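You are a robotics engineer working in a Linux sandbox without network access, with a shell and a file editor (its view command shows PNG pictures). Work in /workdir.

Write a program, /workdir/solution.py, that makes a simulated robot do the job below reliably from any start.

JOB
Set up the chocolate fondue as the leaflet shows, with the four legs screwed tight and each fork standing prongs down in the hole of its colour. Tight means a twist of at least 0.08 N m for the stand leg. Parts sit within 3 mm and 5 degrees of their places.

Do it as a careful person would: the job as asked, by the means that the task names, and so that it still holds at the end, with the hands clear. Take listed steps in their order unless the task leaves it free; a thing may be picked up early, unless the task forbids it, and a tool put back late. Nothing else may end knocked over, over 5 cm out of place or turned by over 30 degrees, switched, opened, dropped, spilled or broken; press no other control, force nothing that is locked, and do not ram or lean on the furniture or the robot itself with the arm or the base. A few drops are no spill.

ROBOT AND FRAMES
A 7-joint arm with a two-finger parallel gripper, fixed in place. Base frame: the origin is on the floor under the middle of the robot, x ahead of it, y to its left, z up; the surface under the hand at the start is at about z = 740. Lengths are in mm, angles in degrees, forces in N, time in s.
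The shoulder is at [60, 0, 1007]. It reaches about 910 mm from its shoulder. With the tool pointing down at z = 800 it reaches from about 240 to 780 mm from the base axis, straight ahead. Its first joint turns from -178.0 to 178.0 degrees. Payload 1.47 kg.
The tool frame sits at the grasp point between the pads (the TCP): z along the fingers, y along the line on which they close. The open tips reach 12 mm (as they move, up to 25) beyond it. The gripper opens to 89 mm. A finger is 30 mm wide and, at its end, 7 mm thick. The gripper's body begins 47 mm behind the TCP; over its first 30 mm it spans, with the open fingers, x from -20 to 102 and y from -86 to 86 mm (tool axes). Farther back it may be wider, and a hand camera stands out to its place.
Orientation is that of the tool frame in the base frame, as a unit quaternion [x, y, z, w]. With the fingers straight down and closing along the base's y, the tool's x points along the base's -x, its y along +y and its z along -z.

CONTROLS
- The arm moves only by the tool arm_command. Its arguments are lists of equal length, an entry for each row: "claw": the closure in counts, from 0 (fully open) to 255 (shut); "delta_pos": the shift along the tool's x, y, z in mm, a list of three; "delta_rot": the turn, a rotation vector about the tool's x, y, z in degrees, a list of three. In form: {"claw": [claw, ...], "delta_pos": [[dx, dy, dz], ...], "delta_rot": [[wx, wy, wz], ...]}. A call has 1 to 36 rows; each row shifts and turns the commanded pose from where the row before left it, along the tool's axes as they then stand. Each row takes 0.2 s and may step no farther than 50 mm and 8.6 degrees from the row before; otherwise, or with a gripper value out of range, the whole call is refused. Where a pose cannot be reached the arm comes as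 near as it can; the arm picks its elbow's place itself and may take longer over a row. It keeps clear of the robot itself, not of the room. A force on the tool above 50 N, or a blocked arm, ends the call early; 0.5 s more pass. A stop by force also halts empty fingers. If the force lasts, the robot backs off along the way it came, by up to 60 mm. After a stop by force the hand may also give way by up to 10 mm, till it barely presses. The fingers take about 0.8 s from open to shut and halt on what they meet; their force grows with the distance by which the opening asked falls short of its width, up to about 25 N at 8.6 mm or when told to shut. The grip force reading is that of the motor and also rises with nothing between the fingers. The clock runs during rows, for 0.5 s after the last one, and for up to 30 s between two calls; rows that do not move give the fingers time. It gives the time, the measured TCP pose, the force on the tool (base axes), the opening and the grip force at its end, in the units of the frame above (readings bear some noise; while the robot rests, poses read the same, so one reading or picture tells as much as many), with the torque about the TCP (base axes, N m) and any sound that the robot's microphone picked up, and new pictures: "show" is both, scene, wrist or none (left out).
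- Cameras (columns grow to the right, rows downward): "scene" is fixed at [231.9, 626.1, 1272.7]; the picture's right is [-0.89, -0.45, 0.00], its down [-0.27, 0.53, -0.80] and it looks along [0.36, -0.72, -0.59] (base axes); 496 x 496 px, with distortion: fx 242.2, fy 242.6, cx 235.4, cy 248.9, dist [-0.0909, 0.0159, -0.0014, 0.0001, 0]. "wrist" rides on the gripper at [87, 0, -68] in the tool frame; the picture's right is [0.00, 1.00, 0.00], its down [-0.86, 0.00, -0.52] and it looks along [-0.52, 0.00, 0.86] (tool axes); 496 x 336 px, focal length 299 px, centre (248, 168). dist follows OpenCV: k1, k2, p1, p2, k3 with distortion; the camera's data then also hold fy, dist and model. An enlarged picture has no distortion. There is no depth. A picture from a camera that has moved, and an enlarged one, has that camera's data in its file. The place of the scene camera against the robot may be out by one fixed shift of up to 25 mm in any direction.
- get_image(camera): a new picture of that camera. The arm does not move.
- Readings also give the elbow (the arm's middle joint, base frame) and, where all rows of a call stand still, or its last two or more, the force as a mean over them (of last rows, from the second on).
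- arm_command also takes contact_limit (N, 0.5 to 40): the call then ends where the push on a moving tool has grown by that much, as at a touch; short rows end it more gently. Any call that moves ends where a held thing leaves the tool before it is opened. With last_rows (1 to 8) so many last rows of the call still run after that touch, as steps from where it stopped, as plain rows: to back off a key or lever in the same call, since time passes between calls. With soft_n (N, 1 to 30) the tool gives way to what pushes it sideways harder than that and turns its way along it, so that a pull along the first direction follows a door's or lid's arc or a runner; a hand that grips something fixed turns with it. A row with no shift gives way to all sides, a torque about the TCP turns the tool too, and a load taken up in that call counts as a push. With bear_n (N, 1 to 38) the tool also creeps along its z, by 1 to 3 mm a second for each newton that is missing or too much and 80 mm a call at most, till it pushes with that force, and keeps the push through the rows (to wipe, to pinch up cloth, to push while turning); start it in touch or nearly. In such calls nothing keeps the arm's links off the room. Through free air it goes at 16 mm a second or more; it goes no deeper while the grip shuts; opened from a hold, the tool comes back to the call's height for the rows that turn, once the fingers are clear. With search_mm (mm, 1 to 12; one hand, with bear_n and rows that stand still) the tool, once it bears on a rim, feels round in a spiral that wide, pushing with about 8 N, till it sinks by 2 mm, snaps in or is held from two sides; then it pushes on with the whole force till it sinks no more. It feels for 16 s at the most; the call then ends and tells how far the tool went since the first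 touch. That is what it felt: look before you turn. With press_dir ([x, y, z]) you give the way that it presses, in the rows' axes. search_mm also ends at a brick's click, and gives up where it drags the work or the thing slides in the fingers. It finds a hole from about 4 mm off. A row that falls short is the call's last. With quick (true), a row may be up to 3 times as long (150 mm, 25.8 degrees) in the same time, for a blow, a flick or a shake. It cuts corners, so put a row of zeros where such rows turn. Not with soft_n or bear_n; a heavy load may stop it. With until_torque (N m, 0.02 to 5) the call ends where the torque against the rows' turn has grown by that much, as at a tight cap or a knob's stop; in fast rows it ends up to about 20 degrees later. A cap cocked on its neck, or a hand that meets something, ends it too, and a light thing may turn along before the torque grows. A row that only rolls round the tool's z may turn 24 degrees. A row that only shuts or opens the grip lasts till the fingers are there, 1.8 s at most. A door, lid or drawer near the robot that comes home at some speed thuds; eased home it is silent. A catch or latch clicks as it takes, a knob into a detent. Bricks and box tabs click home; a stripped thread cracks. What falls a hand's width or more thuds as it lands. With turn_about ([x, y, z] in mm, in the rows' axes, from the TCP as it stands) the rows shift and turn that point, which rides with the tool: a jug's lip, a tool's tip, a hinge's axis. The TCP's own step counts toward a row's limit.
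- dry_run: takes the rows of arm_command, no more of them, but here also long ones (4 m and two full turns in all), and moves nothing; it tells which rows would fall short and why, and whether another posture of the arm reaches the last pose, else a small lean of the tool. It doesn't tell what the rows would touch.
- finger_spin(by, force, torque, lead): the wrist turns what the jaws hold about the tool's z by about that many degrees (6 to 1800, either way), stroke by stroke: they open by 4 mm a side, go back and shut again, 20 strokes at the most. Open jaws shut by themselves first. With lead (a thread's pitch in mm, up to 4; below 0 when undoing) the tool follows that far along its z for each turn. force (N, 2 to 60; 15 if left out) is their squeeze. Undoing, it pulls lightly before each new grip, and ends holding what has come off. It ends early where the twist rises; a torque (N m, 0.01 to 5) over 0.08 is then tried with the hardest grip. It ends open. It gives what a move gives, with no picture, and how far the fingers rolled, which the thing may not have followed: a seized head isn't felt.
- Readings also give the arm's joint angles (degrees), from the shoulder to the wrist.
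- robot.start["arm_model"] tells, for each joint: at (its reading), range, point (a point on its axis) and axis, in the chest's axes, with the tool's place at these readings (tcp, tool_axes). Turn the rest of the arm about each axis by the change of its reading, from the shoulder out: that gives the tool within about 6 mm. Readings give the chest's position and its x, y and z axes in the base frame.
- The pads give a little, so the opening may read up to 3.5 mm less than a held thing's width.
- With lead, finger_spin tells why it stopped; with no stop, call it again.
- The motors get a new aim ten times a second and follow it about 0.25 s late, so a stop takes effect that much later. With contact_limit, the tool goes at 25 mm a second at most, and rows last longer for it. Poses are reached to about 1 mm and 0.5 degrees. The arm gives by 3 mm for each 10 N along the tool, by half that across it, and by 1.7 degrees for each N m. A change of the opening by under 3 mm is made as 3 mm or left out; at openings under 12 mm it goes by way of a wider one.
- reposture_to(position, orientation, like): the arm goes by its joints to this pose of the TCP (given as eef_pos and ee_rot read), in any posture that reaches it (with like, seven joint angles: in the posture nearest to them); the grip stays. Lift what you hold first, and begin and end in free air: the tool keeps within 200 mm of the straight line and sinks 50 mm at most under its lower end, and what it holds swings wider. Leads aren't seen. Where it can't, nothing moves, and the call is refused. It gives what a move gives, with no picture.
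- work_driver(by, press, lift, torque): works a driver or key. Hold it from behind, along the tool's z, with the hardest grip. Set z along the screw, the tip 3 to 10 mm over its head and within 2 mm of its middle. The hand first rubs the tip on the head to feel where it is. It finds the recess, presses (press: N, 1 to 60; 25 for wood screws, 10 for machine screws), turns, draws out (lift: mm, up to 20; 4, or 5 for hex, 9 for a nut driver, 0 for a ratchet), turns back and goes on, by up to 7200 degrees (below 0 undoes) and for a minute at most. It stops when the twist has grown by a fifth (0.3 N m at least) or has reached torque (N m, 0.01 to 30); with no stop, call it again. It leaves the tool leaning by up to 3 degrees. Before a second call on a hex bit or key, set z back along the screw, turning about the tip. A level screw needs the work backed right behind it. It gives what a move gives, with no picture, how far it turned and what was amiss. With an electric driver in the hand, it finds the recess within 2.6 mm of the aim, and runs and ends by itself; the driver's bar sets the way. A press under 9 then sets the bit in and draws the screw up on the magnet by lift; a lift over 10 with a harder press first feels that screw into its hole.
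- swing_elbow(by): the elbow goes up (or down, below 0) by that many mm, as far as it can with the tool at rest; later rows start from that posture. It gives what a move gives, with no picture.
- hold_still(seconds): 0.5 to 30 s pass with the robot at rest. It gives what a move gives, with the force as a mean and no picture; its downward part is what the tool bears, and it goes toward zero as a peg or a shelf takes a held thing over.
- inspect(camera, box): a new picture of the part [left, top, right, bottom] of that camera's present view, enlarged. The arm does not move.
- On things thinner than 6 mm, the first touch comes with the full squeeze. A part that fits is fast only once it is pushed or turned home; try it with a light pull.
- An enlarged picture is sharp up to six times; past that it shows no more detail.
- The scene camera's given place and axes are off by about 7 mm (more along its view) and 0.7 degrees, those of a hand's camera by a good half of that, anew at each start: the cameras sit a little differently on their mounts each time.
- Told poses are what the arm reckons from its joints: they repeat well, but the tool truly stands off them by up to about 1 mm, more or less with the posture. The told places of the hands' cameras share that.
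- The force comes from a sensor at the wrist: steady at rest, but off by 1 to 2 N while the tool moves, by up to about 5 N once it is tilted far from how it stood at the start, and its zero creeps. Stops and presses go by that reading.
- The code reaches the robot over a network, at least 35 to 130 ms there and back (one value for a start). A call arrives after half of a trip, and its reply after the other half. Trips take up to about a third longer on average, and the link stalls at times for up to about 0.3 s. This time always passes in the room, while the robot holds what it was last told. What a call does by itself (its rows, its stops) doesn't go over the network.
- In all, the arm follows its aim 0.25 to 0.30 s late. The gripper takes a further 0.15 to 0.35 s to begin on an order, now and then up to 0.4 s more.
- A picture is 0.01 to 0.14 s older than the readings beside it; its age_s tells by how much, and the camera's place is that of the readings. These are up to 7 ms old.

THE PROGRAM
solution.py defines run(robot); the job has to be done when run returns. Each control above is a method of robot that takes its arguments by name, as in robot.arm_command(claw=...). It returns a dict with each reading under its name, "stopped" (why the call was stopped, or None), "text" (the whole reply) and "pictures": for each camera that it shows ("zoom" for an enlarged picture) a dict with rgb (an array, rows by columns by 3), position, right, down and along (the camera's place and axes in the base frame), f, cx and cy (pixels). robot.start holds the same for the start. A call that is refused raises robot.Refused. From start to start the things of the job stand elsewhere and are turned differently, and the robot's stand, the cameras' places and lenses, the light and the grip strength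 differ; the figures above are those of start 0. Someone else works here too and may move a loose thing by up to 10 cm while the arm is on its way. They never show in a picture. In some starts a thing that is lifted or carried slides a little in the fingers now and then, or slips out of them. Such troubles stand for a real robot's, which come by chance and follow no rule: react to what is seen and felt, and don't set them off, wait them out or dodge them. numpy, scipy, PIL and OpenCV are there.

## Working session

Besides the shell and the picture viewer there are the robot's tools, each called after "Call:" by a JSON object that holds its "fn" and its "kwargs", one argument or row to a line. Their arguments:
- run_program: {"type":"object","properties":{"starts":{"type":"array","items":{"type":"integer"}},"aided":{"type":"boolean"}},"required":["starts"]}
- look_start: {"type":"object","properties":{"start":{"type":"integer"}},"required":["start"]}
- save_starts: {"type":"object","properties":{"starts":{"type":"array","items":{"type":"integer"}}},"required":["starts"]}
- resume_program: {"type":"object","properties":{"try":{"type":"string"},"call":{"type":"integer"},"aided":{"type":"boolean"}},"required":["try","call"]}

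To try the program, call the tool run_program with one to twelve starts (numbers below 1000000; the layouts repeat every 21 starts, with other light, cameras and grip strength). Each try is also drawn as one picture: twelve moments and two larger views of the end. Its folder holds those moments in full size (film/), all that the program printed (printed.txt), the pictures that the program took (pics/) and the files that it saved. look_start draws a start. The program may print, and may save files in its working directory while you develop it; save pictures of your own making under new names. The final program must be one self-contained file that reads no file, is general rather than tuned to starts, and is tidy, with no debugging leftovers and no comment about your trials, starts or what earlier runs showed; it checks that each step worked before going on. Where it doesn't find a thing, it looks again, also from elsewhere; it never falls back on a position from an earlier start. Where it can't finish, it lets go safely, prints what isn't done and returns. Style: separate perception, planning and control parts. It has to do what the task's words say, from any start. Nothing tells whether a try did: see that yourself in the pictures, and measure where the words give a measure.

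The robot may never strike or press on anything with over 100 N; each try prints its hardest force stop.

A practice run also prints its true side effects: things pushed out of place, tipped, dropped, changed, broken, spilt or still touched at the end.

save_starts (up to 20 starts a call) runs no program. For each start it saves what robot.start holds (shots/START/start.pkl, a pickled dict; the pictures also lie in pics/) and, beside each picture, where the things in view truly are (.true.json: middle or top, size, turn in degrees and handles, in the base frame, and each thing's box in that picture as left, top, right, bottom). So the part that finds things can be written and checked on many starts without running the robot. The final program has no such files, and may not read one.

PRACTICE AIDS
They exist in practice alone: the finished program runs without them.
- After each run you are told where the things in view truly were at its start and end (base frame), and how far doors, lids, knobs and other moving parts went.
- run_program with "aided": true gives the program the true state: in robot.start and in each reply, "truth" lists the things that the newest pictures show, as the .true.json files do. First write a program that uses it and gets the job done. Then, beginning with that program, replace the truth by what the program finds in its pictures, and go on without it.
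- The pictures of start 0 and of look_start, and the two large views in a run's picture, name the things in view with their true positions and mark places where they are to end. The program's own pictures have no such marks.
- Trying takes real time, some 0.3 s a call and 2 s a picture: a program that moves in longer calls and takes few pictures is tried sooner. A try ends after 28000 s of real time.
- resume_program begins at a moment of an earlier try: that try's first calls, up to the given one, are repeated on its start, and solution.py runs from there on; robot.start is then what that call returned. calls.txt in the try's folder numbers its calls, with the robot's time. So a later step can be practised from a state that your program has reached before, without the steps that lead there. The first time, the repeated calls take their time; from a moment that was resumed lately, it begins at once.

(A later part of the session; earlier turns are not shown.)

```bash
cd /workdir && cat lg.sh tr.sh dr.sh bm.py build.py dev.py e6.py e9.py
```

```text
#!/bin/bash
for d in "$@"; do echo "== $d"; sed -n '/board \[/,$p' runs/$d/log.txt | grep -v "${X:-reposture True\|above\|measure.* ok}" | sed 's/  */ /g; s/\[ /[/g' | cut -c1-${W:-260}; done
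#!/bin/bash
for d in "$@"; do echo "== $d"; grep -A${A:-0} --no-group-separator "TROUBLE\|CRASH\|END {\|REFUSED\|board \[\|Error" runs/$d/log.txt | sed "s/  */ /g; s/\[ /[/g; s/'//g; s/fill, //; s/install, //" | cut -c1-${W:-170}; done
#!/bin/bash
for d in "$@"; do echo "== $d"; grep "DROP\|FOUND\|TROUBLE\|CRASH" runs/$d/log.txt | grep -v "TROUBLE forced" | sed "s/  */ /g; s/\[ /[/g; s/'//g; s/array//g; s/| \[.*//; s/\. / /g; s/\.\]/]/g; s/tea light holder/holder/" | awk '{t=$3; $2=""; if(t=="DROP"){sub(/ row [0-9\/]* from \[[^]]*\]/,""); sub(/ w[0-9.]*$/,""); printf "\n%s",$0} else {$1=""; printf " |%s",$0}}' | sed 's/  */ /g; s/DROP //; s/FOUND [a-z ]*/F/g; s/TROUBLE//g; s/, )/)/g' | cut -c1-${W:-230}; echo; done
import pickle,glob,sys,os,numpy as np
for d in sys.argv[1:]:
    last=None
    for f in sorted(glob.glob('runs/%s/v*.pkl'%d),key=lambda s:int(os.path.basename(s)[1:].split('_')[0])):
        T=[t for t in pickle.load(open(f,'rb'))['truth'] if 'board' in t['name']]
        if T:
            c=(*T[0]['centre'][:2],T[0]['yaw'])
            if last is None or np.abs(np.subtract(c,last)).max()>1.5: print(d,os.path.basename(f),c); last=c
import glob,sys
s=''.join(open(f).read() for f in sorted(glob.glob('/workdir/src/*.py'))).rstrip('\n')+'\n'
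open('/workdir/sol.py','w').write(s)
if len(sys.argv)>1:
    for a in sys.argv[1:]:
        if a!='final': s+='\n\n'+open(f'/workdir/{a}.py').read()
    open('/workdir/solution.py','w').write(s)
import pickle, time, os, traceback
np.set_printoptions(precision=1, suppress=True, linewidth=200)
LOG = open('log.txt', 'a')
class Spy:
    def __init__(s, robot):
        s.r = robot; s.start = robot.start; s.Refused = robot.Refused; s.n = 0; s.last = robot.start; s.truth = {}
    def __getattr__(s, name):
        def call(**k):
            s.n += 1
            try: rep = getattr(s.r, name)(**k)
            except s.Refused as e:
                log('REFUSED', name, str(e)[:200]); raise
            if 'eef_pos' in rep: s.last = rep
            if 'truth' in rep: s.truth = rep['truth']
            st = rep.get('stopped')
            if name not in ('arm_command', 'get_image', 'inspect', 'hold_still', 'reposture_to') or (st and 'by as much' not in st) or 'bear_n' in k or 'sound' in rep['text']:
                log('   >', name, {a: b for a, b in k.items() if a not in ('claw', 'delta_pos', 'delta_rot', 'press_dir', 'like', 'orientation', 'position')}, '|', brief(rep))
            return rep
        return call
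def brief(rep):
    skip = ('wrist_force', 'joints allow', 'clock', 'eef_pos', 'ee_rot', 'joint angles', 'elbow', 'chest', 'grasp_force')
    return ' ; '.join(l for l in rep['text'].split('\n') if l and not l.startswith(skip))[:520]
SPY = None
def log(*a):
    print('%4d %6.1f' % (SPY.n + BASE[0], SPY.last['clock']), *a, file=LOG, flush=True)
def six(t): return np.r_[t[:3, 3], rotation_vector(t)]
NV = [0]
def keep(view, tag, items=()):
    NV[0] += 1; f = 'v%03d_%s' % (NV[0], tag); st = dict(view.__dict__); st['fields'] = {}
    st['rgb'] = view.rgb.astype(np.uint8); del st['tone']; st['clear'] = view.clear > .5
    pickle.dump(dict(view=st, items=[(n, t) for n, t in items], truth=SPY.truth), open(f + '.pkl', 'wb'))
    return f[:4]
LASTV = [None]
def true_near(p, r=25):
    c = [t for t in SPY.truth if np.linalg.norm(np.array(t['centre'][:2]) - p[:2]) < r and 'board' not in t['name']] if SPY.truth else []
    return ' '.join('T[%s %s y%s t%s]' % (t['name'][-6:], np.array(t['centre']) - p, t.get('yaw'), t.get('tilt')) for t in c)
KN = {k.name: k for k in KINDS}
BASE = [0]
def save_state(job, name):
    eyes = job.eyes; arm = eyes.arm; arm.rows([arm.tool], show='wrist'); S = eyes.scene
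    pickle.dump(dict(mount=eyes.mount, claw=arm.claw, left=job.left, scene={**S.__dict__, 'parts': [{**p.__dict__, 'kind': p.kind.name} for p in S.parts]}), open('s%d.state' % (SPY.n + BASE[0]), 'wb'))
    log('STATE', name)
def load_state(job, run, call):
    eyes = job.eyes; d = pickle.load(open('/workdir/runs/%s/s%d.state' % (run, call), 'rb')); S = Scene.__new__(Scene); S.__dict__.update(d['scene']); parts = []
    for q in S.parts:
        p = Part.__new__(Part); p.__dict__.update(q); p.kind = KN[q['kind']]; parts.append(p)
    S.parts = parts; S.failed_grasps = []; eyes.scene = S; eyes.mount = d['mount']; eyes.lens.mount(d['mount']); eyes.arm.claw = d['claw']; BASE[0] = call; job.left = d['left']
def desc(pl):
    if pl is None: return 'NONE'
    g = pl.grasp; z = g.hold[:3, 2]; t = pl.target @ g.hold
    return 'c%d w%d h%d ln%d sk%d cam%+d tilt%d' % (pl.cost, g.width, apply(g.hold, 25 * Z)[2], round(-np.degrees(np.arcsin(np.clip(z[2], -1, 1)))), rotation_vector(g.skew)[0], np.sign(g.hold[2, 0]), angle_between(t[:3, 2], -Z))
def safely(f, *a, **k):
    try: f(*a, **k)
    except Exception: log('HOOKBUG', traceback.format_exc()[-200:].replace('\n', ' '))
def hook(cls, name, after=None, before=None):
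    f = getattr(cls, name) if cls else globals()[name]
    def g(*a, **k):
        if before: safely(before, *a, **k)
        r = f(*a, **k)
        if after: safely(after, r, *a, **k)
        return r
    if cls: setattr(cls, name, g)
    else: globals()[name] = g
def yawd(a, b): i = 2 - 2 * upright(b); return wrap(heading(a[:3, i]) - heading(b[:3, i]))
hook(Eyes, 'take', lambda r, s, p: LASTV.__setitem__(0, r))
def _m(r, s, part, limit, least=-1):
    at = part.at if r is None else r; v = LASTV[0]
    log('measure', part.kind.name, 'NO' if r is None else 'ok', '%.2f L%.2f' % (score([v], part.kind.outline_at(at), at, .6), likeness([v], part.kind, at)), 'B' * int(part.floor > TABLE), apply(at, part.kind.middle), 'moved', (at - part.at)[:3, 3], '%.1f' % yawd(at, part.at), keep(v, 'loc', [(part.kind.name, at)]))
hook(Eyes, 'measure', _m)
hook(Eyes, 'view_from_above', lambda r, s, *a: log('above', r.eye, keep(r, 'above', [(p.kind.name, p.at) for p in s.scene.parts])) if s.scene else None)
hook(Eyes, 'start', lambda r, s: log('board', six(s.scene.board), 'mount', six(s.mount), [(k.name, s.scene.lacks(k)) for k in KINDS if s.scene.lacks(k)]))
def _pd(p): return '%s tilt%d %s%s' % (p.middle, angle_between(p.at[:3, 2], Z), 'A' * int(p.askew), 'B' * int(p.floor > TABLE))
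hook(Eyes, 'search', lambda r, s, kind, near=None, colour=None: log('SEARCHED', kind.name, near, _pd(s.scene.parts[-1]) if r else 'NOTHING', 'cpu %d' % time.process_time()))
hook(None, 'identified', lambda r, vs, k, at, sc: log('examined', k.name, '%.2f' % r[0], _pd(r[1]), [keep(v, 'exam', [(k.name, r[1].at)]) for v in vs], true_near(r[1].middle, 40)))
hook(Eyes, 'without_known', lambda r, s, vs, k: log('searchviews', [keep(v, 'wide', []) for v in vs]) if len(vs) <= 4 and vs[0].f < 310 else None)
hook(Arm, 'feel', lambda r, s, goal, pace, force: log('met', (s.tool - goal)[:3, 3], s.force) if r and force == 5 else None)
hook(Planner, 'carry_low', lambda r, *a: None if r else log('NO LOW ROUTE'))
hook(Arm, 'reposture', lambda r, s, t, like: log('reposture', r, t[:3, 3], (s.joints - like).round()))
hook(None, 'plan_move', lambda r, sc, part, seat: log('plan', part.kind.name, desc(r[0]), 'END' if r[1] else 'table', r[0] and r[0].posture.round(), 'cpu %d' % time.process_time()))
def _rel(v, a, b): return '%s %s' % (v.tool[:3, :3].T @ (apply(a, apply(inverse(b) @ v.tool, 15 * Z)) - apply(v.tool, 15 * Z)), v.tool[:3, :3].T @ rotation_vector(a @ inverse(b)))
hook(None, 'as_gripped', lambda r, v, k, at: log('gripped w%.1f' % v.opening, _rel(v, r, at), '%.2f' % score([v], k.outline_at(r), r, .8, least=.3), keep(v, 'grip', [(k.name, r)])))
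hook(None, 'in_hand', lambda r, v, k, at: log('in_hand w%.1f' % v.opening, _rel(v, r, at), '%.2f %.2f' % (score([v], k.outline_at(r), at, .8, least=.3), score([v], k.outline_at(r), r, .8, least=.3)), keep(v, 'held', [(k.name, at), (k.name, r)]), true_near(apply(r, k.middle))))
hook(None, 'track_board', lambda r, v, b: log('track', 'LOST' if r is None else '%s %.2f s%.2f n%d' % ((r - b)[:2, 3], yawd(r, b), score([v], BOARD_SIGNS, r, 1.0, least=0), BOARD_SIGNS.in_picture(r, v)[3].sum()), keep(v, 'board', [('board', b if r is None else r)])))
hook(None, 'socket_matches', lambda r, v, at: log('ring_turn %.1f %.2f' % (wrap(heading(at[:3, 0]) + best_turn(r)[0], 90), best_turn(r)[1]), keep(v, 'ring', [('ring', at)]), true_near(at[:3, 3])))
hook(None, 'on_seat', lambda r, vs, k, at: len(vs) == 2 and log('on_seat', k.name, (r[0] - at)[:3, 3], rotation_vector(r[0] @ inverse(at)), '%.2f' % r[1], [keep(v, 'seat', [(k.name, r[0])]) for v in vs], true_near(apply(at, k.middle), 8)))
hook(None, 'under_lid', lambda r, v, at: log('under_lid', (r - at)[:2, 3], '%.2f' % score([v], POT_MOUTH, r, .8, least=.1), POT_MOUTH.in_picture(r, v)[3].sum()))
hook(Hands, 'lower', lambda r, s, *a: log('lowered %.1f' % r, 'touch' if s.arm.stopped else 'FREE', s.arm.joints.round()))
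_z = [0]
def _b(s, *a): _z[0] = s.tool
hook(Arm, 'settle_in', lambda r, s, *a: log('settled', (s.tool - _z[0])[:3, 3]), _b)
hook(Arm, 'spin', lambda r, s, *a: log('spun', (s.tool - _z[0])[:3, 3], s.joints.round()), _b)
def _tr(job, t):
    log('TROUBLE', t, '|', [f.name for f in traceback.extract_tb(t.__traceback__) if f.name != 'g'], job.arm.tool[:3, 3], 'w%.1f' % job.arm.opening)
    if not isinstance(t, Missing): keep(job.eyes.view(), 'trouble', [(p.kind.name, p.at) for p in job.scene.parts]); SPY.get_image(camera='scene')
hook(Job, 'recover', before=_tr)
hook(Job, 'fill', before=lambda j, seat: save_state(j, '==== ' + seat.name))
def setup(robot):
    global SPY
    SPY = Spy(robot); return Job(SPY)
def number(): return int(os.getcwd().split('start')[-1].split('_')[0])
def guarded(job, f):
    try: f()
    except Exception: log('CRASH', traceback.format_exc()[-900:])
    log('END', {k: v for k, v in job.left.items() if v != 'not begun'}, len(job.left), 'cpu %d' % time.process_time())
_run = run
def run(robot):
    global SPY
    SPY = Spy(robot)
    hook(Job, 'run', lambda r, j: log('END', {k: v for k, v in j.left.items() if v != 'not begun'}, len(j.left), 'cpu %d' % time.process_time()))
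    try: _run(SPY)
    except Exception: log('CRASH', traceback.format_exc()[-900:])
# forced drops: statistics and views of where things come to rest
RNG = np.random.default_rng(number())
ARMED = [0]
_follow = Arm.follow
def tname(kind): return {'pot': 'fondue pot', 'lid': 'fondue pot lid', 'ring': 'pot ring', 'dish': 'dipping dish', 'fork': 'fondue fork'}.get(kind.name, kind.name)
def follow(self, poses):
    job = JOB[0]; h = job.hands
    if ARMED[0] and h.part is not None and any(f.name == 'bring' for f in traceback.extract_stack()) and len(poses) > 8 and (h.part.kind is not LEG or RNG.random() < .6):
        ARMED[0] -= 1
        k = len(poses) - 1 if RNG.random() < .12 else int(RNG.integers(3, min(len(poses) - 2, 20)))
        first = max(k - 30, 0)
        if first: _follow(self, poses[:first])
        part = poses[first:k + 3]; part = part + [part[-1]] * 2; moves = [inverse(a) @ b for a, b in zip([self.tool] + part, part)]
        before = [t['centre'] for t in SPY.truth]; held = h.held_at
        self.note(SPY.arm_command(claw=[255 if i + first < k - 1 else claw_for(h.grasp.width + 8) for i in range(len(part))], delta_pos=[m[:3, 3].tolist() for m in moves], delta_rot=[rotation_vector(m).tolist() for m in moves]))
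        SPY.hold_still(seconds=1.5); self.claw = 0; self.grip(0); SPY.get_image(camera='scene')
        at = poses[k] @ inverse(h.grasp.hold); mid = apply(at, h.part.kind.middle)
        T = [t for t in SPY.truth if t['name'] == tname(h.part.kind)]
        T = sorted(T, key=lambda t: -min(np.linalg.norm(np.subtract(t['centre'], b)) for b in before))[:1]
        log('DROP', h.part.kind.name, 'row %d/%d' % (k, len(poses)), 'from', mid, 'low %d' % (apply(at, h.part.kind.surface)[:, 2].min() - TABLE), 'tilt0 %d' % angle_between(at[:3, 2], Z), *[(np.array(t['centre']) - [mid[0], mid[1], TABLE], 'tilt', t['tilt'], t['foot_top_z']) for t in T], 'w%.1f' % self.opening)
        DROPPED[:] = [h.part.kind, T[0] if T else None, mid]
        raise Trouble('forced drop')
    _follow(self, poses)
if number() >= 1000: Arm.follow = follow
DROPPED = []; JOB = []; DEAD = []
_search = Eyes.search
def search(self, kind, near=None, colour=None):
    info = DROPPED[:]; DROPPED[:] = []
    save_state(JOB[0], 'search') if JOB else None
    r = _search(self, kind, near, colour)
    if info:
        t = info[1]; p = np.array(t['centre']) if t else np.zeros(3); q = self.scene.parts[-1]
        log('FOUND', kind.name, (q.middle - p, 'tilt%d' % angle_between(q.at[:3, 2], Z), 'B' * int(q.floor > TABLE), 'A' * int(q.askew)) if r else 'NOTHING')
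    return r
Eyes.search = search
_full = run
_init = Job.__init__
def init(s, r): _init(s, r); JOB[:] = [s]
Job.__init__ = init
def run(robot):
    if number() < 1000: return _full(robot)
    job = setup(robot)
    def go():
        job.eyes.start(); by = lambda *ks: [s for k in ks for s in SEATS if s.kind is k]
        def dry(seat, times):
            for _ in range(times):
                if SPY.last['clock'] > 2000: return
                ARMED[0] = 1
                try: job.install(job.choose(seat), seat)
                except NotFound: DEAD.append(seat); return
                except Trouble as t: job.recover(t)
        def full(seat):
            if SPY.last['clock'] < 2000 and not any(seat is d for d in DEAD): ARMED[0] = 1; job.fill(seat)
        def noscrew(h, place): h.arm.spin(200, h.TIGHT)
        mode = number() // 1000 - 1
        if mode == 0:
            for s in by(HOLDER, TEA_LIGHT): dry(s, 2); full(s)
            for s in by(DISH): dry(s, 1); full(s)
            for s in by(RING, LID, POT): dry(s, 2)
        elif mode == 1:
            for s in by(FORK): dry(s, 1); full(s)
        else:
            Hands.screw_down = noscrew
            for s in by(LID, RING, POT): dry(s, 2)
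            for s in by(LEG): dry(s, 2); full(s)
    guarded(job, go)
```

```bash
cd /workdir && ls runs | tail -30; cat src/00_base.py src/10_dims.py
```

```text
022_start135
022_start136
022_start137
023_start138
023_start139
023_start140
024_start138
024_start140
024_start141
024_start142
024_start143
024_start144
024_start145
024_start147
024_start148
024_start149
024_start150
024_start151
025_start1001
025_start1002
025_start1003
025_start1004
025_start123
025_start124
025_start152
025_start153
025_start154
025_start3003
025_start3004
025_start3005
"""Sets up the chocolate fondue: legs, holder, tea light, ring, pot, lid, dishes, forks.

Lengths are in mm and angles in degrees. A pose is a 4 x 4 matrix. A part's frame has its origin
in the middle of its underside (a fork's at the prong tips) and z along its axis. The board's
frame has x toward the fork blocks and y to the left.
"""
import heapq
import itertools
from contextlib import suppress
from dataclasses import dataclass, field, replace

import cv2
import numpy as np
from scipy.optimize import least_squares, linear_sum_assignment
from scipy.spatial import cKDTree
from scipy.spatial.transform import Rotation

# ======================================================================================
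# Geometry
# ======================================================================================

X, Y, Z = np.eye(3)


def unit(v):
    v = np.asarray(v, float)
    return v / np.maximum(np.linalg.norm(v, axis=-1, keepdims=True), 1e-9)


def dot(a, b):
    return np.sum(a * b, axis=-1)


def pose(rotation=np.eye(3), position=np.zeros(3)):
    """A pose, or an array of poses, from rotation matrices and positions."""
    rotation, position = np.asarray(rotation, float), np.asarray(position, float)
    result = np.zeros(np.broadcast_shapes(rotation.shape[:-2], position.shape[:-1]) + (4, 4))
    result[..., :3, :3], result[..., :3, 3], result[..., 3, 3] = rotation, position, 1
    return result


def shift(x=0.0, y=0.0, z=0.0):
    return pose(position=np.stack(np.broadcast_arrays(x, y, z), -1))


def turn(axis, angle):
    vector = np.multiply.outer(angle, axis)
    matrices = Rotation.from_rotvec(vector.reshape(-1, 3), degrees=True).as_matrix()
    return pose(matrices.reshape(vector.shape + (3,)))


def inverse(t):
    back = np.swapaxes(t[..., :3, :3], -1, -2)
    return pose(back, -(back @ t[..., :3, 3:])[..., 0])


def apply(t, points):
    moved = np.asarray(points, float) @ np.swapaxes(t[..., :3, :3], -1, -2)
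    return moved + (t[:3, 3] if t.ndim == 2 else t[..., None, :3, 3])


def frame(z, x, position=np.zeros(3)):
    """The pose with this z axis whose x axis is as near to x as it can be."""
    z = unit(z)
    x = unit(x - z * dot(x, z))
    return pose(np.column_stack([x, np.cross(z, x), z]), position)


def nudge(six):
    """The pose given by three shifts and a rotation vector."""
    return pose(Rotation.from_rotvec(six[3:], degrees=True).as_matrix(), six[:3])


def rotation_vector(t):
    return Rotation.from_matrix(t[:3, :3]).as_rotvec(degrees=True)


def heading(v):
    return np.degrees(np.arctan2(v[1], v[0]))


def direction(angle):
    return np.stack([np.cos(np.radians(angle)), np.sin(np.radians(angle)), 0 * angle], -1)


def angle_between(a, b):
    return np.degrees(np.arccos(np.clip(dot(unit(a), unit(b)), -1, 1)))


def wrap(angle, period=360):
    return (angle + period / 2) % period - period / 2


def distance(a, b):
    """The level distance between the origins of two poses."""
    return np.linalg.norm(a[..., :2, 3] - b[..., :2, 3], axis=-1)


def is_near(a, b, length, angle):
    miss = inverse(a) @ b
    return np.linalg.norm(miss[:3, 3]) < length and np.linalg.norm(rotation_vector(miss)) < angle


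def blend(a, b, share):
    """The pose that lies this share of the way from a to b."""
    rotation = a @ nudge(np.r_[0, 0, 0, share * rotation_vector(inverse(a) @ b)])
    return pose(rotation[:3, :3], a[:3, 3] + share * (b[:3, 3] - a[:3, 3]))


def steps(a, b, length, angle):
    """Poses from a (left out) to b, no farther apart than this length and angle."""
    count = max(np.linalg.norm(b[:3, 3] - a[:3, 3]) / length,
                np.linalg.norm(rotation_vector(inverse(a) @ b)) / angle, 1)
    count = int(np.ceil(count))
    return [blend(a, b, (i + 1) / count) for i in range(count)]


def grid(*axes):
    return [a.ravel() for a in np.meshgrid(*axes, indexing="ij")]


def span(limit, step):
    """Values from -limit to limit, zero among them."""
    count = int(limit / step)
    return step * np.arange(-count, count + 1.0)


class Trouble(Exception):
    """A step did not go as planned."""


class NotFound(Trouble):
    """A search of the whole table did not turn up a part."""


class Missing(Trouble):
    """A part is not where it was last seen."""

    def __init__(self, part):
        super().__init__(f"the {part.kind.name} is not where it was")
        self.part = part


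# ======================================================================================
# Dimensions of the hand and of the parts
# ======================================================================================

TABLE = 740.0
FULL_OPENING = 88.9
RELEASE = 9.0           # how much wider than a part the fingers open to let it go
CAMERA_IN_TOOL = frame([-0.517, 0, 0.856], Y, [86.5, 0, -67.4])

BOARD_HALF = (90.0, 172.0)
BOARD_TOP, SEAT_FLOOR = 22.0, 16.0
BLOCK_TOP = 84.0
BLOCK_X, BLOCK_Y = (60.5, 86.5), (67.0, 169.0)
STUDS = [(40.0, 40.0), (40.0, -40.0), (-40.0, 40.0), (-40.0, -40.0)]
STUD_TOP = 30.0
DISH_SEATS = [(17.7, 126.7), (17.7, -126.7), (-52.5, 126.7), (-52.5, -126.7)]
HOLES = [(73.5, side * y) for side in (1, -1) for y in (84.2, 118.3, 152.4)]

MAT_END = -450.0

LEG_SHOULDER = 70.0
THREAD_PITCH, THREAD_LENGTH = 1.0, 4.0
FORK_REST_HEIGHT = 24.0
FORK_FOOT = 24.0        # the height of the bottom of the fork holes


def tip_depth(opening):
    """How far the finger tips reach beyond the TCP: they swing forward as they close."""
    return np.sqrt(55.0 ** 2 - (35.5 - (FULL_OPENING - opening) / 2) ** 2) - 30.0


def finger_boxes(opening):
    """The fingers as boxes (low corner, high corner) in the tool frame."""
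    y, tip = opening / 2, tip_depth(opening)
    swing = 0.13 * opening
    one = np.array([[[-15, y, tip - 40], [15, y + 7, tip]],
                    [[-8, y, tip - 42], [8, y + 14, tip - 8]],
                    [[-14, y - 1, tip - 53], [14, y + 17, tip - 40]],
                    [[-14, y * 0.6, tip - 72], [14, y + 27, tip - 50]],
                    [[-8, y * 0.6, tip - 76 - swing], [8, y + 53 - swing, tip - 55]]])
    other = one.copy()
    other[:, :, 1] = -one[:, ::-1, 1]
    return np.concatenate([one, other])


BODY_BOXES = np.array([[[-22, -52, -80], [25, 52, -47]],
                       [[-30, -52, -120], [31, 52, -80]],
                       [[-38, -48, -185], [38, 48, -120]],
                       [[-57, -18, -122], [-30, 18, -81]],
                       [[30, -8, -128], [80, 8, -88]],
                       [[72, -22, -102], [103, 22, -64]]], float)


def corners(boxes):
    pick = np.array(list(itertools.product((0, 1), repeat=3)))
    return boxes[:, pick, np.arange(3)]
```

```bash
cd /workdir && cat src/60_job.py src/50_hands.py
```

```text
# ======================================================================================
# The job
# ======================================================================================


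class Job:
    """Fills the seats in the leaflet's order, and recovers from what goes wrong."""

    ATTEMPTS = 8
    NEEDS = {TEA_LIGHT: [HOLDER], RING: [LEG, TEA_LIGHT], POT: [RING], LID: [POT]}

    def __init__(self, robot):
        self.arm = Arm(robot)
        self.pilot = Pilot(self.arm)
        self.eyes = Eyes(robot, self.arm, self.pilot)
        self.hands = Hands(self.arm, self.pilot, self.eyes)
        self.left = {seat.name: "not begun" for seat in SEATS}

    @property
    def scene(self):
        return self.eyes.scene

    def run(self):
        self.eyes.start()
        for kind, seats in itertools.groupby(SEATS, key=lambda seat: seat.kind):
            needed = [other.name for other in SEATS if other.kind in self.NEEDS.get(kind, [])]
            for seat in 2 * list(seats):
                if seat.name in self.left and not any(name in self.left for name in needed):
                    self.fill(seat)

    def fill(self, seat):
        for _ in range(self.ATTEMPTS):
            try:
                self.install(self.choose(seat), seat)
                del self.left[seat.name]
                return
            except NotFound as trouble:
                self.left[seat.name] = str(trouble)
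                return
            except Trouble as trouble:
                self.left[seat.name] = str(trouble)
                self.recover(trouble)

    def choose(self, seat):
        """The loose part that is to go into this seat."""
        scene = self.scene
        for searched in (False, True):
            if searched:
                self.eyes.search(seat.kind, colour=None if seat.hole is None else scene.hole_colours[seat.hole])
            parts = scene.loose(seat.kind)
            if seat.kind is FORK:
                parts = [fork for fork in [fork_for(seat.hole, parts, scene.hole_colours)] if fork]
            if parts:
                return min(parts, key=lambda part: (part.floor == TABLE and not part.askew, not upright(part.at),
                                                    np.linalg.norm(part.middle - SHOULDER)))
        for pot in scene.loose(POT):
            if seat.kind is LEG and not pot.moves:
                self.put_aside(pot)
                return self.choose(seat)
        raise NotFound(f"no {seat.kind.name} was found")

    def install(self, part, seat):
        """Moves the part, by way of the table if need be, into its seat."""
        self.eyes.review(part)
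        if part.kind is FORK and sits(FORK, part.at, seat.place(self.scene)):
            part.placed = True
            return None
        for _ in range(8):
            if part.kind is RING and not (part.keyed or part.askew):
                self.eyes.find_sockets(part)
            plan, ends = plan_move(self.scene, part, seat)
            if plan is None:
                self.put_aside(nearest_blocker(self.scene, part))
            elif self.hands.approach(part, plan):
                self.hands.take(part, plan.grasp)
                if ends:
                    return self.seat(part, seat, plan.target)
                self.put_down(part, plan.target)
        raise Trouble(f"the {part.kind.name} can't be taken so that it goes in")

    def put_aside(self, part):
        """Moves a part that is in the way of another."""
        plan = part and plan_aside(self.scene, part)
        if not plan:
            raise Trouble("there is no room to take it")
        if self.hands.approach(part, plan):
            self.hands.take(part, plan.grasp)
            self.put_down(part, plan.target)

    def put_down(self, part, target=None):
        self.hands.put_down(target)
        part.moves += part.kind is not LEG or not upright(part.at)
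        if not self.eyes.confirm(part):
            raise Missing(part)

    def seat(self, part, seat, target):
        """Puts the held part into its seat, lets go and checks that it sits there."""
        place = self.hands.insert(seat, target)
        if part.kind is LEG:
            self.hands.screw_down(place)
        part.at, part.placed = place, True
        self.hands.let_go()
        if not self.eyes.check_seat(part, place) and part.kind is not LEG:
            part.placed, part.askew = False, not part.kind.is_rod
            raise Trouble(f"the {seat.name} does not sit right")

    def recover(self, trouble):
        """Frees the hand, makes sure of the board and looks for a part that went missing."""
        hands = self.hands
        lost = trouble.part if isinstance(trouble, Missing) else hands.part
        if hands.holds():
            with suppress(Trouble):
                self.put_down(lost)
                lost = None
        if lost is not None:
            near = apply(hands.held_at, lost.kind.middle) if hands.part else lost.middle
            self.scene.parts.remove(lost)
        with suppress(Trouble):
            self.clear_hand()
            self.eyes.check_board()
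        if lost is not None:
            with suppress(Trouble):
                self.eyes.search(lost.kind, near, lost.colour)

    def clear_hand(self):
        """Sets down what is still held, and goes up into free air."""
        if self.hands.holds():
            self.hands.set_down()
        if self.hands.part:
            self.hands.open()
        self.pilot.rise(self.eyes.obstacles())


def run(robot):
    job = Job(robot)
    try:
        job.run()
    except (Trouble, robot.Refused) as trouble:
        print(f"Gave up: {trouble}")
    with suppress(Trouble, robot.Refused):
        job.clear_hand()
    for name, reason in job.left.items():
        print(f"Not done: the {name} ({reason})")


# ======================================================================================
# Control: taking parts and putting them down
# ======================================================================================


class Hands:
    """Takes a part, carries it and puts it down."""

    TOUCH = 4.0         # the force, in N, that counts as a touch
    TIGHT = 0.16        # the twist, in N m, to which a leg is screwed
    LEAST_TURN = 900.0  # a leg that gets tight before it has turned so far is not on its thread

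    def __init__(self, arm, pilot, eyes):
        self.arm, self.pilot, self.eyes = arm, pilot, eyes
        self.part, self.grasp, self.origin = None, None, None

    @property
    def scene(self):
        return self.eyes.scene

    @property
    def held_at(self):
        return self.arm.tool @ inverse(self.grasp.hold)

    def note_hold(self, at):
        self.part.at, self.grasp = at, replace(self.grasp, hold=inverse(at) @ self.arm.tool)

    def approach(self, part, plan):
        """Goes to where the plan's grasp begins and measures the part; whether the plan still fits."""
        planned = part.at
        self.arm.grip(plan.grasp.opening)
        self.pilot.go(backed(plan.grasp.entry(part.at), APPROACH), self.scene.obstacles(), plan.posture)
        if not self.eyes.locate(part, 6):
            raise Missing(part)
        return np.linalg.norm(apply(part.at, part.kind.box) - apply(planned, part.kind.box), axis=1).max() < 5

    def take(self, part, grasp):
        """Closes the fingers on a part that has been approached, and measures how they hold it."""
        arm, tool = self.arm, grasp.entry(part.at)
        self.scene.failed_grasps.append(tool)
        arm.align(backed(tool, 40))
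        if arm.feel(tool, 3, self.TOUCH + 1):
            if not is_near(arm.tool, tool, 3.5, 2):
                raise Trouble(f"the fingers met something on their way to the {part.kind.name}")
            tool = shift(z=max(arm.tool[2, 3] - tool[2, 3], 0) + 0.8) @ tool
        arm.align(tool)
        arm.grip(0)
        self.part, self.grasp, self.origin = part, grasp, part.at
        view = self.eyes.close_up(part.kind, self.held_at, 12)
        self.check_grip()
        self.scene.failed_grasps.pop()
        gripped = shift(z=part.at[2, 3] - self.held_at[2, 3]) @ self.held_at if grasp.skew[1, 2] else part.at
        self.note_hold(as_gripped(view, part.kind, gripped))

    def holds(self):
        return self.part is not None and -4.5 < self.arm.opening - self.grasp.width < 3

    def check_grip(self):
        if not self.holds():
            raise Trouble(f"the {self.part.kind.name} is not in the grip")

    def gauge(self):
        """Looks whether the held part has slid in the fingers."""
        view = self.eyes.close_up(self.part.kind, self.held_at, 18)
        self.check_grip()
        self.note_hold(in_hand(view, self.part.kind, self.held_at))

    def bring(self, targets, rise, planned=None):
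        """Carries the held part to `rise` above the planned target or else the best other, and returns that one."""
        arm, planner = self.arm, Planner(self.scene, self.part)

        def choices():
            if planned is not None:
                yield planned
            options = sorted(planner.placings(self.grasp, arm.tool, targets, rise), key=lambda option: option[0])
            yield from (target for _, target in options[:20])

        for lifted in (False, True):
            if lifted:
                self.pilot.rise(planner.points, load_boxes(self.part.kind, self.grasp.hold))
            for target in choices():
                carried = planner.carry(self.grasp, arm.tool, arm.joints, target, rise)
                if carried:
                    low = planner.carry_low(self.grasp, arm.tool, arm.joints, target, rise, carried[1] + 20)
                    arm.follow(low or carried[0])
                    self.check_grip()
                    return target
        raise Trouble(f"the {self.part.kind.name} can't be put down as it is held")

    def lower(self, target, free):
        """Lowers the held part, which is free down to this far above the target, till it bears; returns its height."""
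        arm, tool = self.arm, target @ self.grasp.hold
        arm.align(shift(z=max(arm.tool[2, 3] - tool[2, 3], free)) @ tool)
        if not arm.feel(shift(z=free) @ tool, 2.0, self.TOUCH):
            arm.align(shift(z=free) @ tool)
            arm.feel(shift(z=-9) @ tool, 1.0 if free < 30 else 2.0, self.TOUCH)
        self.check_grip()
        return self.held_at[2, 3] - target[2, 3]

    def open(self):
        self.arm.grip(self.grasp.width + RELEASE)
        self.part = self.grasp = None

    def let_go(self):
        self.open()
        self.arm.line(backed(self.arm.tool, APPROACH))

    def put_down(self, planned=None):
        """Puts the held part on the table: as planned, or else within easy reach or where it was."""
        part = self.part
        target = self.bring(easy_places(self.scene, part) + [self.origin], TABLE_RISE, planned)
        self.gauge()
        self.lower(target, 5)
        if distance(target, self.origin) < 1 and angle_between(target[:3, 2], self.origin[:3, 2]) < 1:
            part.at = self.origin
        else:
            part.at, part.floor, part.askew = at_rest(part.kind, self.held_at), TABLE, False
        self.let_go()

    def set_down(self):
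        """Lowers the held part straight down till it bears on something."""
        self.arm.feel(shift(z=TABLE - self.arm.tool[2, 3]) @ self.arm.tool, 3, self.TOUCH)

    def insert(self, seat, planned):
        """Lowers the held part into its seat, and returns the pose that it is to have there."""
        scene, arm = self.scene, self.arm
        target = self.bring(seat.targets(scene), seat.rise, planned)
        turned = inverse(seat.place(scene)) @ target
        for along, yaw in seat.probes:
            self.gauge()
            if seat.kind is not FORK and not self.eyes.follow_board(self.part):
                raise Trouble("the board is not where it was")
            offset = along * unit(np.cross(arm.tool[:3, 1], Z))
            target = seat.place(scene) @ turned
            height = self.lower(shift(*offset) @ target @ turn(Z, yaw), seat.rise - 10)
            if height > seat.play - 0.5:
                arm.settle_in(5, 4)
                self.check_grip()
                height = self.held_at[2, 3] - target[2, 3]
            if -7 < height < seat.play:
                return shift(z=-seat.drop) @ target
            arm.line(shift(z=seat.rise - height) @ arm.tool)
        raise Trouble(f"the {seat.name} does not go in")

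    def screw_down(self, place):
        """Screws the held leg, which stands on its stud, down till it is tight. A leg that binds is taken off again."""
        arm, rolled = self.arm, 0
        for angle in (360, 1800, 1800, 1800):
            arm.align(shift(*(place - arm.tool)[:2, 3]) @ frame(-Z, arm.tool[:3, 0], arm.tool[:3, 3]) if rolled else arm.tool)
            rolled += arm.spin(angle, self.TIGHT)
            if arm.stopped and "nothing" in arm.stopped:
                raise Trouble("the leg left the fingers")
            if arm.stopped and rolled > self.LEAST_TURN:
                return
            if arm.stopped:
                break
        arm.spin(-1800, 2 * self.TIGHT)
        arm.grip(0)
        self.note_hold(shift(*(arm.tool - place)[:2, 3], THREAD_LENGTH) @ place)
        raise Trouble("the leg does not screw down")
```

```bash
cd /workdir && cat src/45_eyes.py src/40_arm.py
```

```text
# ======================================================================================
# Control: looking
# ======================================================================================


class Eyes:
    """Points the hand camera at things, and keeps the scene up to date with what it sees."""

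    HIGH = 400.0        # the range of views from which the hand clears everything on the table

    def __init__(self, robot, arm, pilot):
        self.robot, self.arm, self.pilot = robot, arm, pilot
        self.mount, self.scene = None, None
        self.lens = self.take(robot.start["pictures"]["wrist"])

    def take(self, picture):
        return View(picture, self.mount, self.arm.tool, self.arm.opening)

    def view(self):
        self.arm.rest()
        return self.take(self.robot.get_image(camera="wrist")["pictures"]["wrist"])

    def zoom(self, points, margin=12.0):
        """An enlarged view of these points and this many mm round them."""
        self.arm.rest()
        points = apply(self.lens.tool @ inverse(self.arm.tool), points)
        size, uv = np.array(self.lens.rgb.shape[1::-1]), self.lens.project(points)
        margin = margin * self.lens.f / max(np.median(self.lens.depth(points)), 50)
        low, high = np.clip([uv.min(0) - margin, uv.max(0) + margin], 0, size)
        half = size / 2 * max(((high - low) / size).max(), 1 / 6)
        centre = np.clip((low + high) / 2, half, size - half)
        box = np.r_[centre - half, centre + half].round().astype(int).tolist()
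        return self.take(self.robot.inspect(camera="wrist", box=box)["pictures"]["zoom"])

    def obstacles(self):
        return self.scene.obstacles() if self.scene else np.zeros((0, 3))

    def go(self, tool):
        self.pilot.go(tool, self.obstacles())

    def go_above(self, point, range_, yaw=None, least_slant=0):
        self.go(overhead(point, range_, self.obstacles(), yaw, least_slant))
        self.arm.grip(FULL_OPENING)

    def view_from_above(self, point, yaw=None):
        self.go_above(point, self.HIGH, yaw)
        return self.view()

    def seek_board(self):
        for radius, bearing in itertools.product((570, 430), (0, 30, -30, 60, -60, 90, -90)):
            board = find_board(self.view_from_above(radius * direction(bearing) + [SHOULDER[0], 0, TABLE]))
            if board is not None:
                return board
        raise Trouble("the board was not found")

    def sweep(self, board, shift_by=(0, 0)):
        """Views that cover the table round the board."""
        spots = [(40, y) for y in (-370, -125, 125, 370)] + [(-190, y) for y in (370, 125, -125, -370)]
        return [self.view_from_above(apply(board, [x + shift_by[0], y + shift_by[1], 0])) for x, y in spots]

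    def start(self):
        """Finds the board, calibrates the camera on it and surveys the table."""
        board, wide, enlarged = self.seek_board(), [], []
        for yaw in (0, 80, -80):
            wide.append(self.view_from_above(board[:3, 3], heading(board[:3, 0]) + yaw))
            for holes in (HOLES[:3], HOLES[3:]) if yaw else ():
                enlarged.append(self.zoom(apply(board, np.c_[holes, [BLOCK_TOP] * 3]), 22))
        views = self.sweep(board)
        self.mount, board = calibrate(wide + views[1:3], BOARD_OUTLINE, np.eye(4), board, 12)
        for view in views + [self.lens]:
            view.mount(self.mount)
        self.scene = scene = Scene(board)
        for fixture in FIXTURES:
            scene.add_boxes(find_fixture(views, fixture, board), fixture.boxes)
        for yaw in (90, 0, -90):
            self.go(board @ shift(z=160) @ turn(Z, yaw) @ DOWN)
            enlarged.append(self.zoom(apply(board, np.c_[STUDS, [STUD_TOP] * 4]), 10))
        for _ in range(3):
            self.mount, scene.board = calibrate(wide + views + enlarged, BOARD_SIGNS, self.mount, scene.board, 6)
            for view in wide + views + enlarged + [self.lens]:
                view.mount(self.mount)
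            if score(wide, BOARD_SIGNS, scene.board) > 0.48:
                break
        scene.hole_colours = hole_colours(enlarged[:4], scene.board)
        self.take_stock(views)

    def take_stock(self, views):
        """Adds the parts that these views show resting on the table, and that are not known yet."""
        scene = self.scene
        for kind in KINDS:
            for view, part in itertools.product(views, scene.parts):
                view.cover(part.points)
            for sureness, part in find_parts(views, kind, scene)[:kind.count + 4]:
                if (scene.lacks(kind) and scene.has_room_for(part)
                        and (sureness > kind.sure or self.confirm(part, 0.2) and scene.has_room_for(part))):
                    scene.add(part)

    def close_up(self, kind, at, margin):
        return self.zoom(apply(at, kind.surface[::9]), margin)

    def measure(self, part, limit, least=-1.0):
        """The pose of a part that rests within limit of where it is thought to be.

        None if its outline is not there, or if it has less than this likeness.
        """
        kind = part.kind
        view = self.close_up(kind, part.at, limit + (8 if upright(part.at) else 16))
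        for other in self.scene.parts:
            if other is not part and kind.is_rod and not upright(part.at):
                view.cover(other.points)
        at, match = measured(view, kind, part.at, limit)
        return at if match > 0.3 and likeness([view], kind, at) > least else None

    def locate(self, part, limit, least=-1.0):
        """Corrects the part's pose by what is seen from here; False if it is not there."""
        at = self.measure(part, limit, least)
        if at is not None:
            part.at = at
        return at is not None

    def confirm(self, part, least=-1.0):
        """Whether a closer look shows the part; its pose is corrected by it."""
        self.go_above(part.middle, self.HIGH - 40, least_slant=16 * (part.kind is LEG and upright(part.at)))
        return self.locate(part, 6, least)

    def review(self, part):
        """Makes sure that the loose parts between this one and the board are still where they were."""
        scene = self.scene
        view = self.view_from_above(0.8 * part.middle + 0.2 * scene.board[:3, 3])
        doubtful = [other for other in scene.parts if not other.placed and showing([view], other.kind.outline, other.at, 0.9)
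                    and likeness([view], other.kind, settle([view], other.kind, other.at, 3)) < other.kind.sure
                    and self.measure(other, 5) is None]
        gone = [other for other in doubtful if not self.confirm(other)]
        for other in gone:
            scene.parts.remove(other)
        for other in gone:
            self.search(other.kind, other.middle, other.colour)
        if part in gone:
            raise Trouble(f"the {part.kind.name} was moved")

    def from_all_round(self, point, range_, take):
        """The views that `take` gives from different sides of a point."""
        views = []
        for tool in all_round(point, range_, self.obstacles()):
            with suppress(Trouble):
                self.go(tool)
                self.arm.grip(FULL_OPENING)
                views.append(take())
        if not views:
            raise Trouble("a view is out of reach")
        return views

    def without_known(self, views, kind):
        """The views, with the known parts of this kind left out; forks are told apart by their colours."""
        for view, part in itertools.product(views, self.scene.parts):
            if part.kind is kind and kind is not FORK:
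                view.cover(part.points)
        return views

    def examine(self, kind, at):
        """The likeness of a part that may lie near this pose in any way, and that part."""
        try:
            views = self.from_all_round(apply(at, kind.middle), self.HIGH - 30, lambda: self.close_up(kind, at, 18))
        except Trouble:
            return 0.0, None
        return identified(self.without_known(views, kind), kind, at, self.scene)

    def search(self, kind, near=None, colour=None):
        """Looks for a part that is not accounted for, round this point and then all over the table; whether it was found."""
        scene, tried = self.scene, []
        colour = colour if kind is FORK else None
        for offset in [None] * (near is not None) + [(0, 0), (100, 70), (-50, -70)]:
            aim, finds = None if offset else np.r_[near[:2], TABLE + 30], []
            views = self.sweep(scene.board, offset) if offset else self.from_all_round(aim, self.HIGH, self.view)
            for at in leads(self.without_known(views, kind), kind, scene, colour, aim):
                if not any(lie_alike(kind, at, other) for other in tried):
                    tried.append(at)
                    finds.append(self.examine(kind, at))
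                    if finds[-1][0] > 0.5 or len(finds) == 4:
                        break
            for sureness, part in surest(finds):
                if sureness > 0.3 and (colour is None or has_tint(colour)(part.colour)):
                    scene.parts.append(part)
                    return True
        return False

    def find_sockets(self, ring):
        """Looks under the ring's rim to see how it is turned."""
        matches, lead = [], 0
        for tool in low_views(self.scene, ring):
            if len(matches) < 2 or lead < 0.6:
                with suppress(Trouble):
                    self.go(tool)
                    matches.append(socket_matches(self.close_up(RING, ring.at, 6), ring.at))
                    angle, lead = best_turn(sum(matches))
        if lead < 0.2:
            raise Trouble("the ring's sockets don't show")
        ring.at, ring.keyed = ring.at @ turn(Z, angle), True

    def follow_board(self, held=None):
        """Corrects the board's pose by a view from here, and the pot's if the lid is held; False if it is not there."""
        scene, view = self.scene, self.view()
        placed = [part for part in scene.parts if part.placed]
        for part in placed + [held] * bool(held):
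            view.hide(part.points[::3])
        board = track_board(view, scene.board)
        if board is None:
            return False
        scene.move_board(board)
        for pot in (part for part in placed if part.kind is POT and held and held.kind is LID):
            view.mount(self.mount)
            view.hide(held.points[::3])
            pot.at = under_lid(view, pot.at)
        return True

    def check_board(self):
        """Looks at the board from above, and finds it anew if it was moved."""
        self.go_above(self.scene.board[:3, 3], self.HIGH - 30)
        if not self.follow_board():
            board = self.seek_board()
            self.scene.move_board(fit([self.view()], BOARD_OUTLINE, board, [3, 3, 0, 0, 0, 1], reaches=(4, 3, 2)))
            self.go_above(self.scene.board[:3, 3], self.HIGH - 30)
            self.follow_board()

    def check_seat(self, part, place):
        """Whether a part that was just let go sits at this place on the board, seen from here and from above."""
        scene, kind = self.scene, part.kind
        local = inverse(scene.board) @ place
        views = [self.close_up(kind, place, 15)]
        self.check_board()
        place = scene.board @ local
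        views.append(self.close_up(kind, place, 15))
        at, sureness = on_seat(views, kind, place)
        if sureness < 0.25:
            raise Missing(part)
        part.at = at
        return sits(kind, at, place)


# ======================================================================================
# Control: the arm and the gripper
# ======================================================================================


def claw_for(opening):
    return int(round(255 * (1 - min(opening / FULL_OPENING, 1))))


class Arm:
    """The robot, moved by poses of its tool."""

    def __init__(self, robot):
        self.robot, self.claw = robot, 0
        self.note(robot.start)

    def note(self, reply):
        self.tool = pose(Rotation.from_quat(reply["ee_rot"]).as_matrix(), reply["eef_pos"])
        self.joints, self.force = np.array(reply["joint angles"]), np.array(reply["wrist_force"])
        self.opening, self.stopped, self.steady = reply["gripper_width"], reply.get("stopped"), False
        return reply

    def rows(self, poses, **options):
        """Sends the tool through these poses, one to a row; False if it was stopped on the way."""
        for first in range(0, len(poses), 36):
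            part = poses[first:first + 36]
            part = steps(self.tool, part[0], 45, 8) + part[1:] if len(part) < 30 else part
            moves = [inverse(a) @ b for a, b in zip([self.tool] + part, part)]
            self.note(self.robot.arm_command(
                claw=[self.claw] * len(part), delta_pos=[m[:3, 3].tolist() for m in moves],
                delta_rot=[rotation_vector(m).tolist() for m in moves], **options))
            if self.stopped:
                return False
        return True

    def follow(self, poses):
        if not self.rows(poses):
            raise Trouble(f"the arm was stopped: {self.stopped}")

    def line(self, goal):
        self.follow(steps(self.tool, goal, 12, 6))

    def align(self, goal):
        """Goes to a pose nearby, and takes out what the arm falls short by."""
        for _ in range(4):
            if is_near(self.tool, goal, 0.45, 0.3):
                return
            self.follow(steps(self.tool, goal, 12, 6) + [goal])
        if np.linalg.norm(self.tool[:3, 3] - goal[:3, 3]) > 3:
            raise Trouble("the arm does not reach its aim")

    def feel(self, goal, pace, force):
        """Goes toward a pose by `pace` mm a row till it meets this force; whether it did."""
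        return not self.rows(steps(self.tool, goal, pace, 2), contact_limit=force)

    def grip(self, opening):
        """Drives the fingers to this opening; 0 grips as hard as they can."""
        if claw_for(opening) != self.claw:
            self.claw = claw_for(opening)
            self.rows([self.tool])

    def rest(self):
        if not self.steady:
            self.note(self.robot.hold_still(seconds=0.5))
            self.steady = True

    def settle_in(self, force, width):
        """Bears straight down with this force, and feels round this far for a way in."""
        self.rows([self.tool] * 3, bear_n=force, search_mm=width, press_dir=(-self.tool[2, :3]).tolist())

    def spin(self, angle, torque):
        """Screws what is between the fingers down or, below 0, up; returns how far they rolled."""
        reply = self.note(self.robot.finger_spin(by=angle, lead=float(np.sign(angle)) * THREAD_PITCH, torque=torque))
        self.claw = claw_for(self.opening)
        return abs(reply["fingers rolled"])

    def reposture(self, target, like):
        try:
            self.note(self.robot.reposture_to(position=target[:3, 3].tolist(), like=like.tolist(),
                                              orientation=Rotation.from_matrix(target[:3, :3]).as_quat().tolist()))
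        except self.robot.Refused:
            return False
        if self.stopped:
            raise Trouble(f"the arm was stopped: {self.stopped}")
        return True


class Pilot:
    """Takes the empty hand from place to place without touching anything."""

    HOME = shift(430, 0, ALOFT) @ DOWN

    def __init__(self, arm):
        self.arm = arm

    def go(self, goal, points, posture=None):
        """Goes to the goal, to end in about this posture or else in an easy one."""
        arm, hand = self.arm, hand_boxes(self.arm.opening)
        wanted = easiest_posture(goal) if posture is None else posture
        if wanted is None:
            raise Trouble("a pose is out of reach")
        route = find_route(arm.tool, arm.joints, goal, points, hand)
        if route is None or (strain(route[1]) > strain(wanted) + 25 if posture is None
                             else np.abs(route[1] - wanted).max() > 20):
            back = find_escape(goal, wanted, points, hand)
            if back:
                self.rise(points)
                self.take_posture(back[0][-1], back[1])
                route = find_route(arm.tool, arm.joints, goal, points, hand)
                if route is None or np.abs(route[1] - wanted).max() > 20:
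                    route = back[0][::-1], wanted
        if route is None or track(arm.joints, route[0]) is None:
            raise Trouble("there is no clear way")
        arm.follow(route[0])

    def rise(self, points, load=NO_LOAD):
        """Goes up into free air."""
        arm = self.arm
        way = find_escape(arm.tool, arm.joints, points, np.concatenate([hand_boxes(arm.opening), load]))
        arm.follow(way[0] if way else steps(arm.tool, shift(z=max(ALOFT - arm.tool[2, 3], 0)) @ arm.tool, 15, 6))

    def take_posture(self, tool, joints):
        if not self.arm.reposture(tool, joints):
            self.arm.reposture(self.HOME, easiest_posture(self.HOME))
            if not self.arm.reposture(tool, joints):
                raise Trouble("the arm can't change its posture")
```

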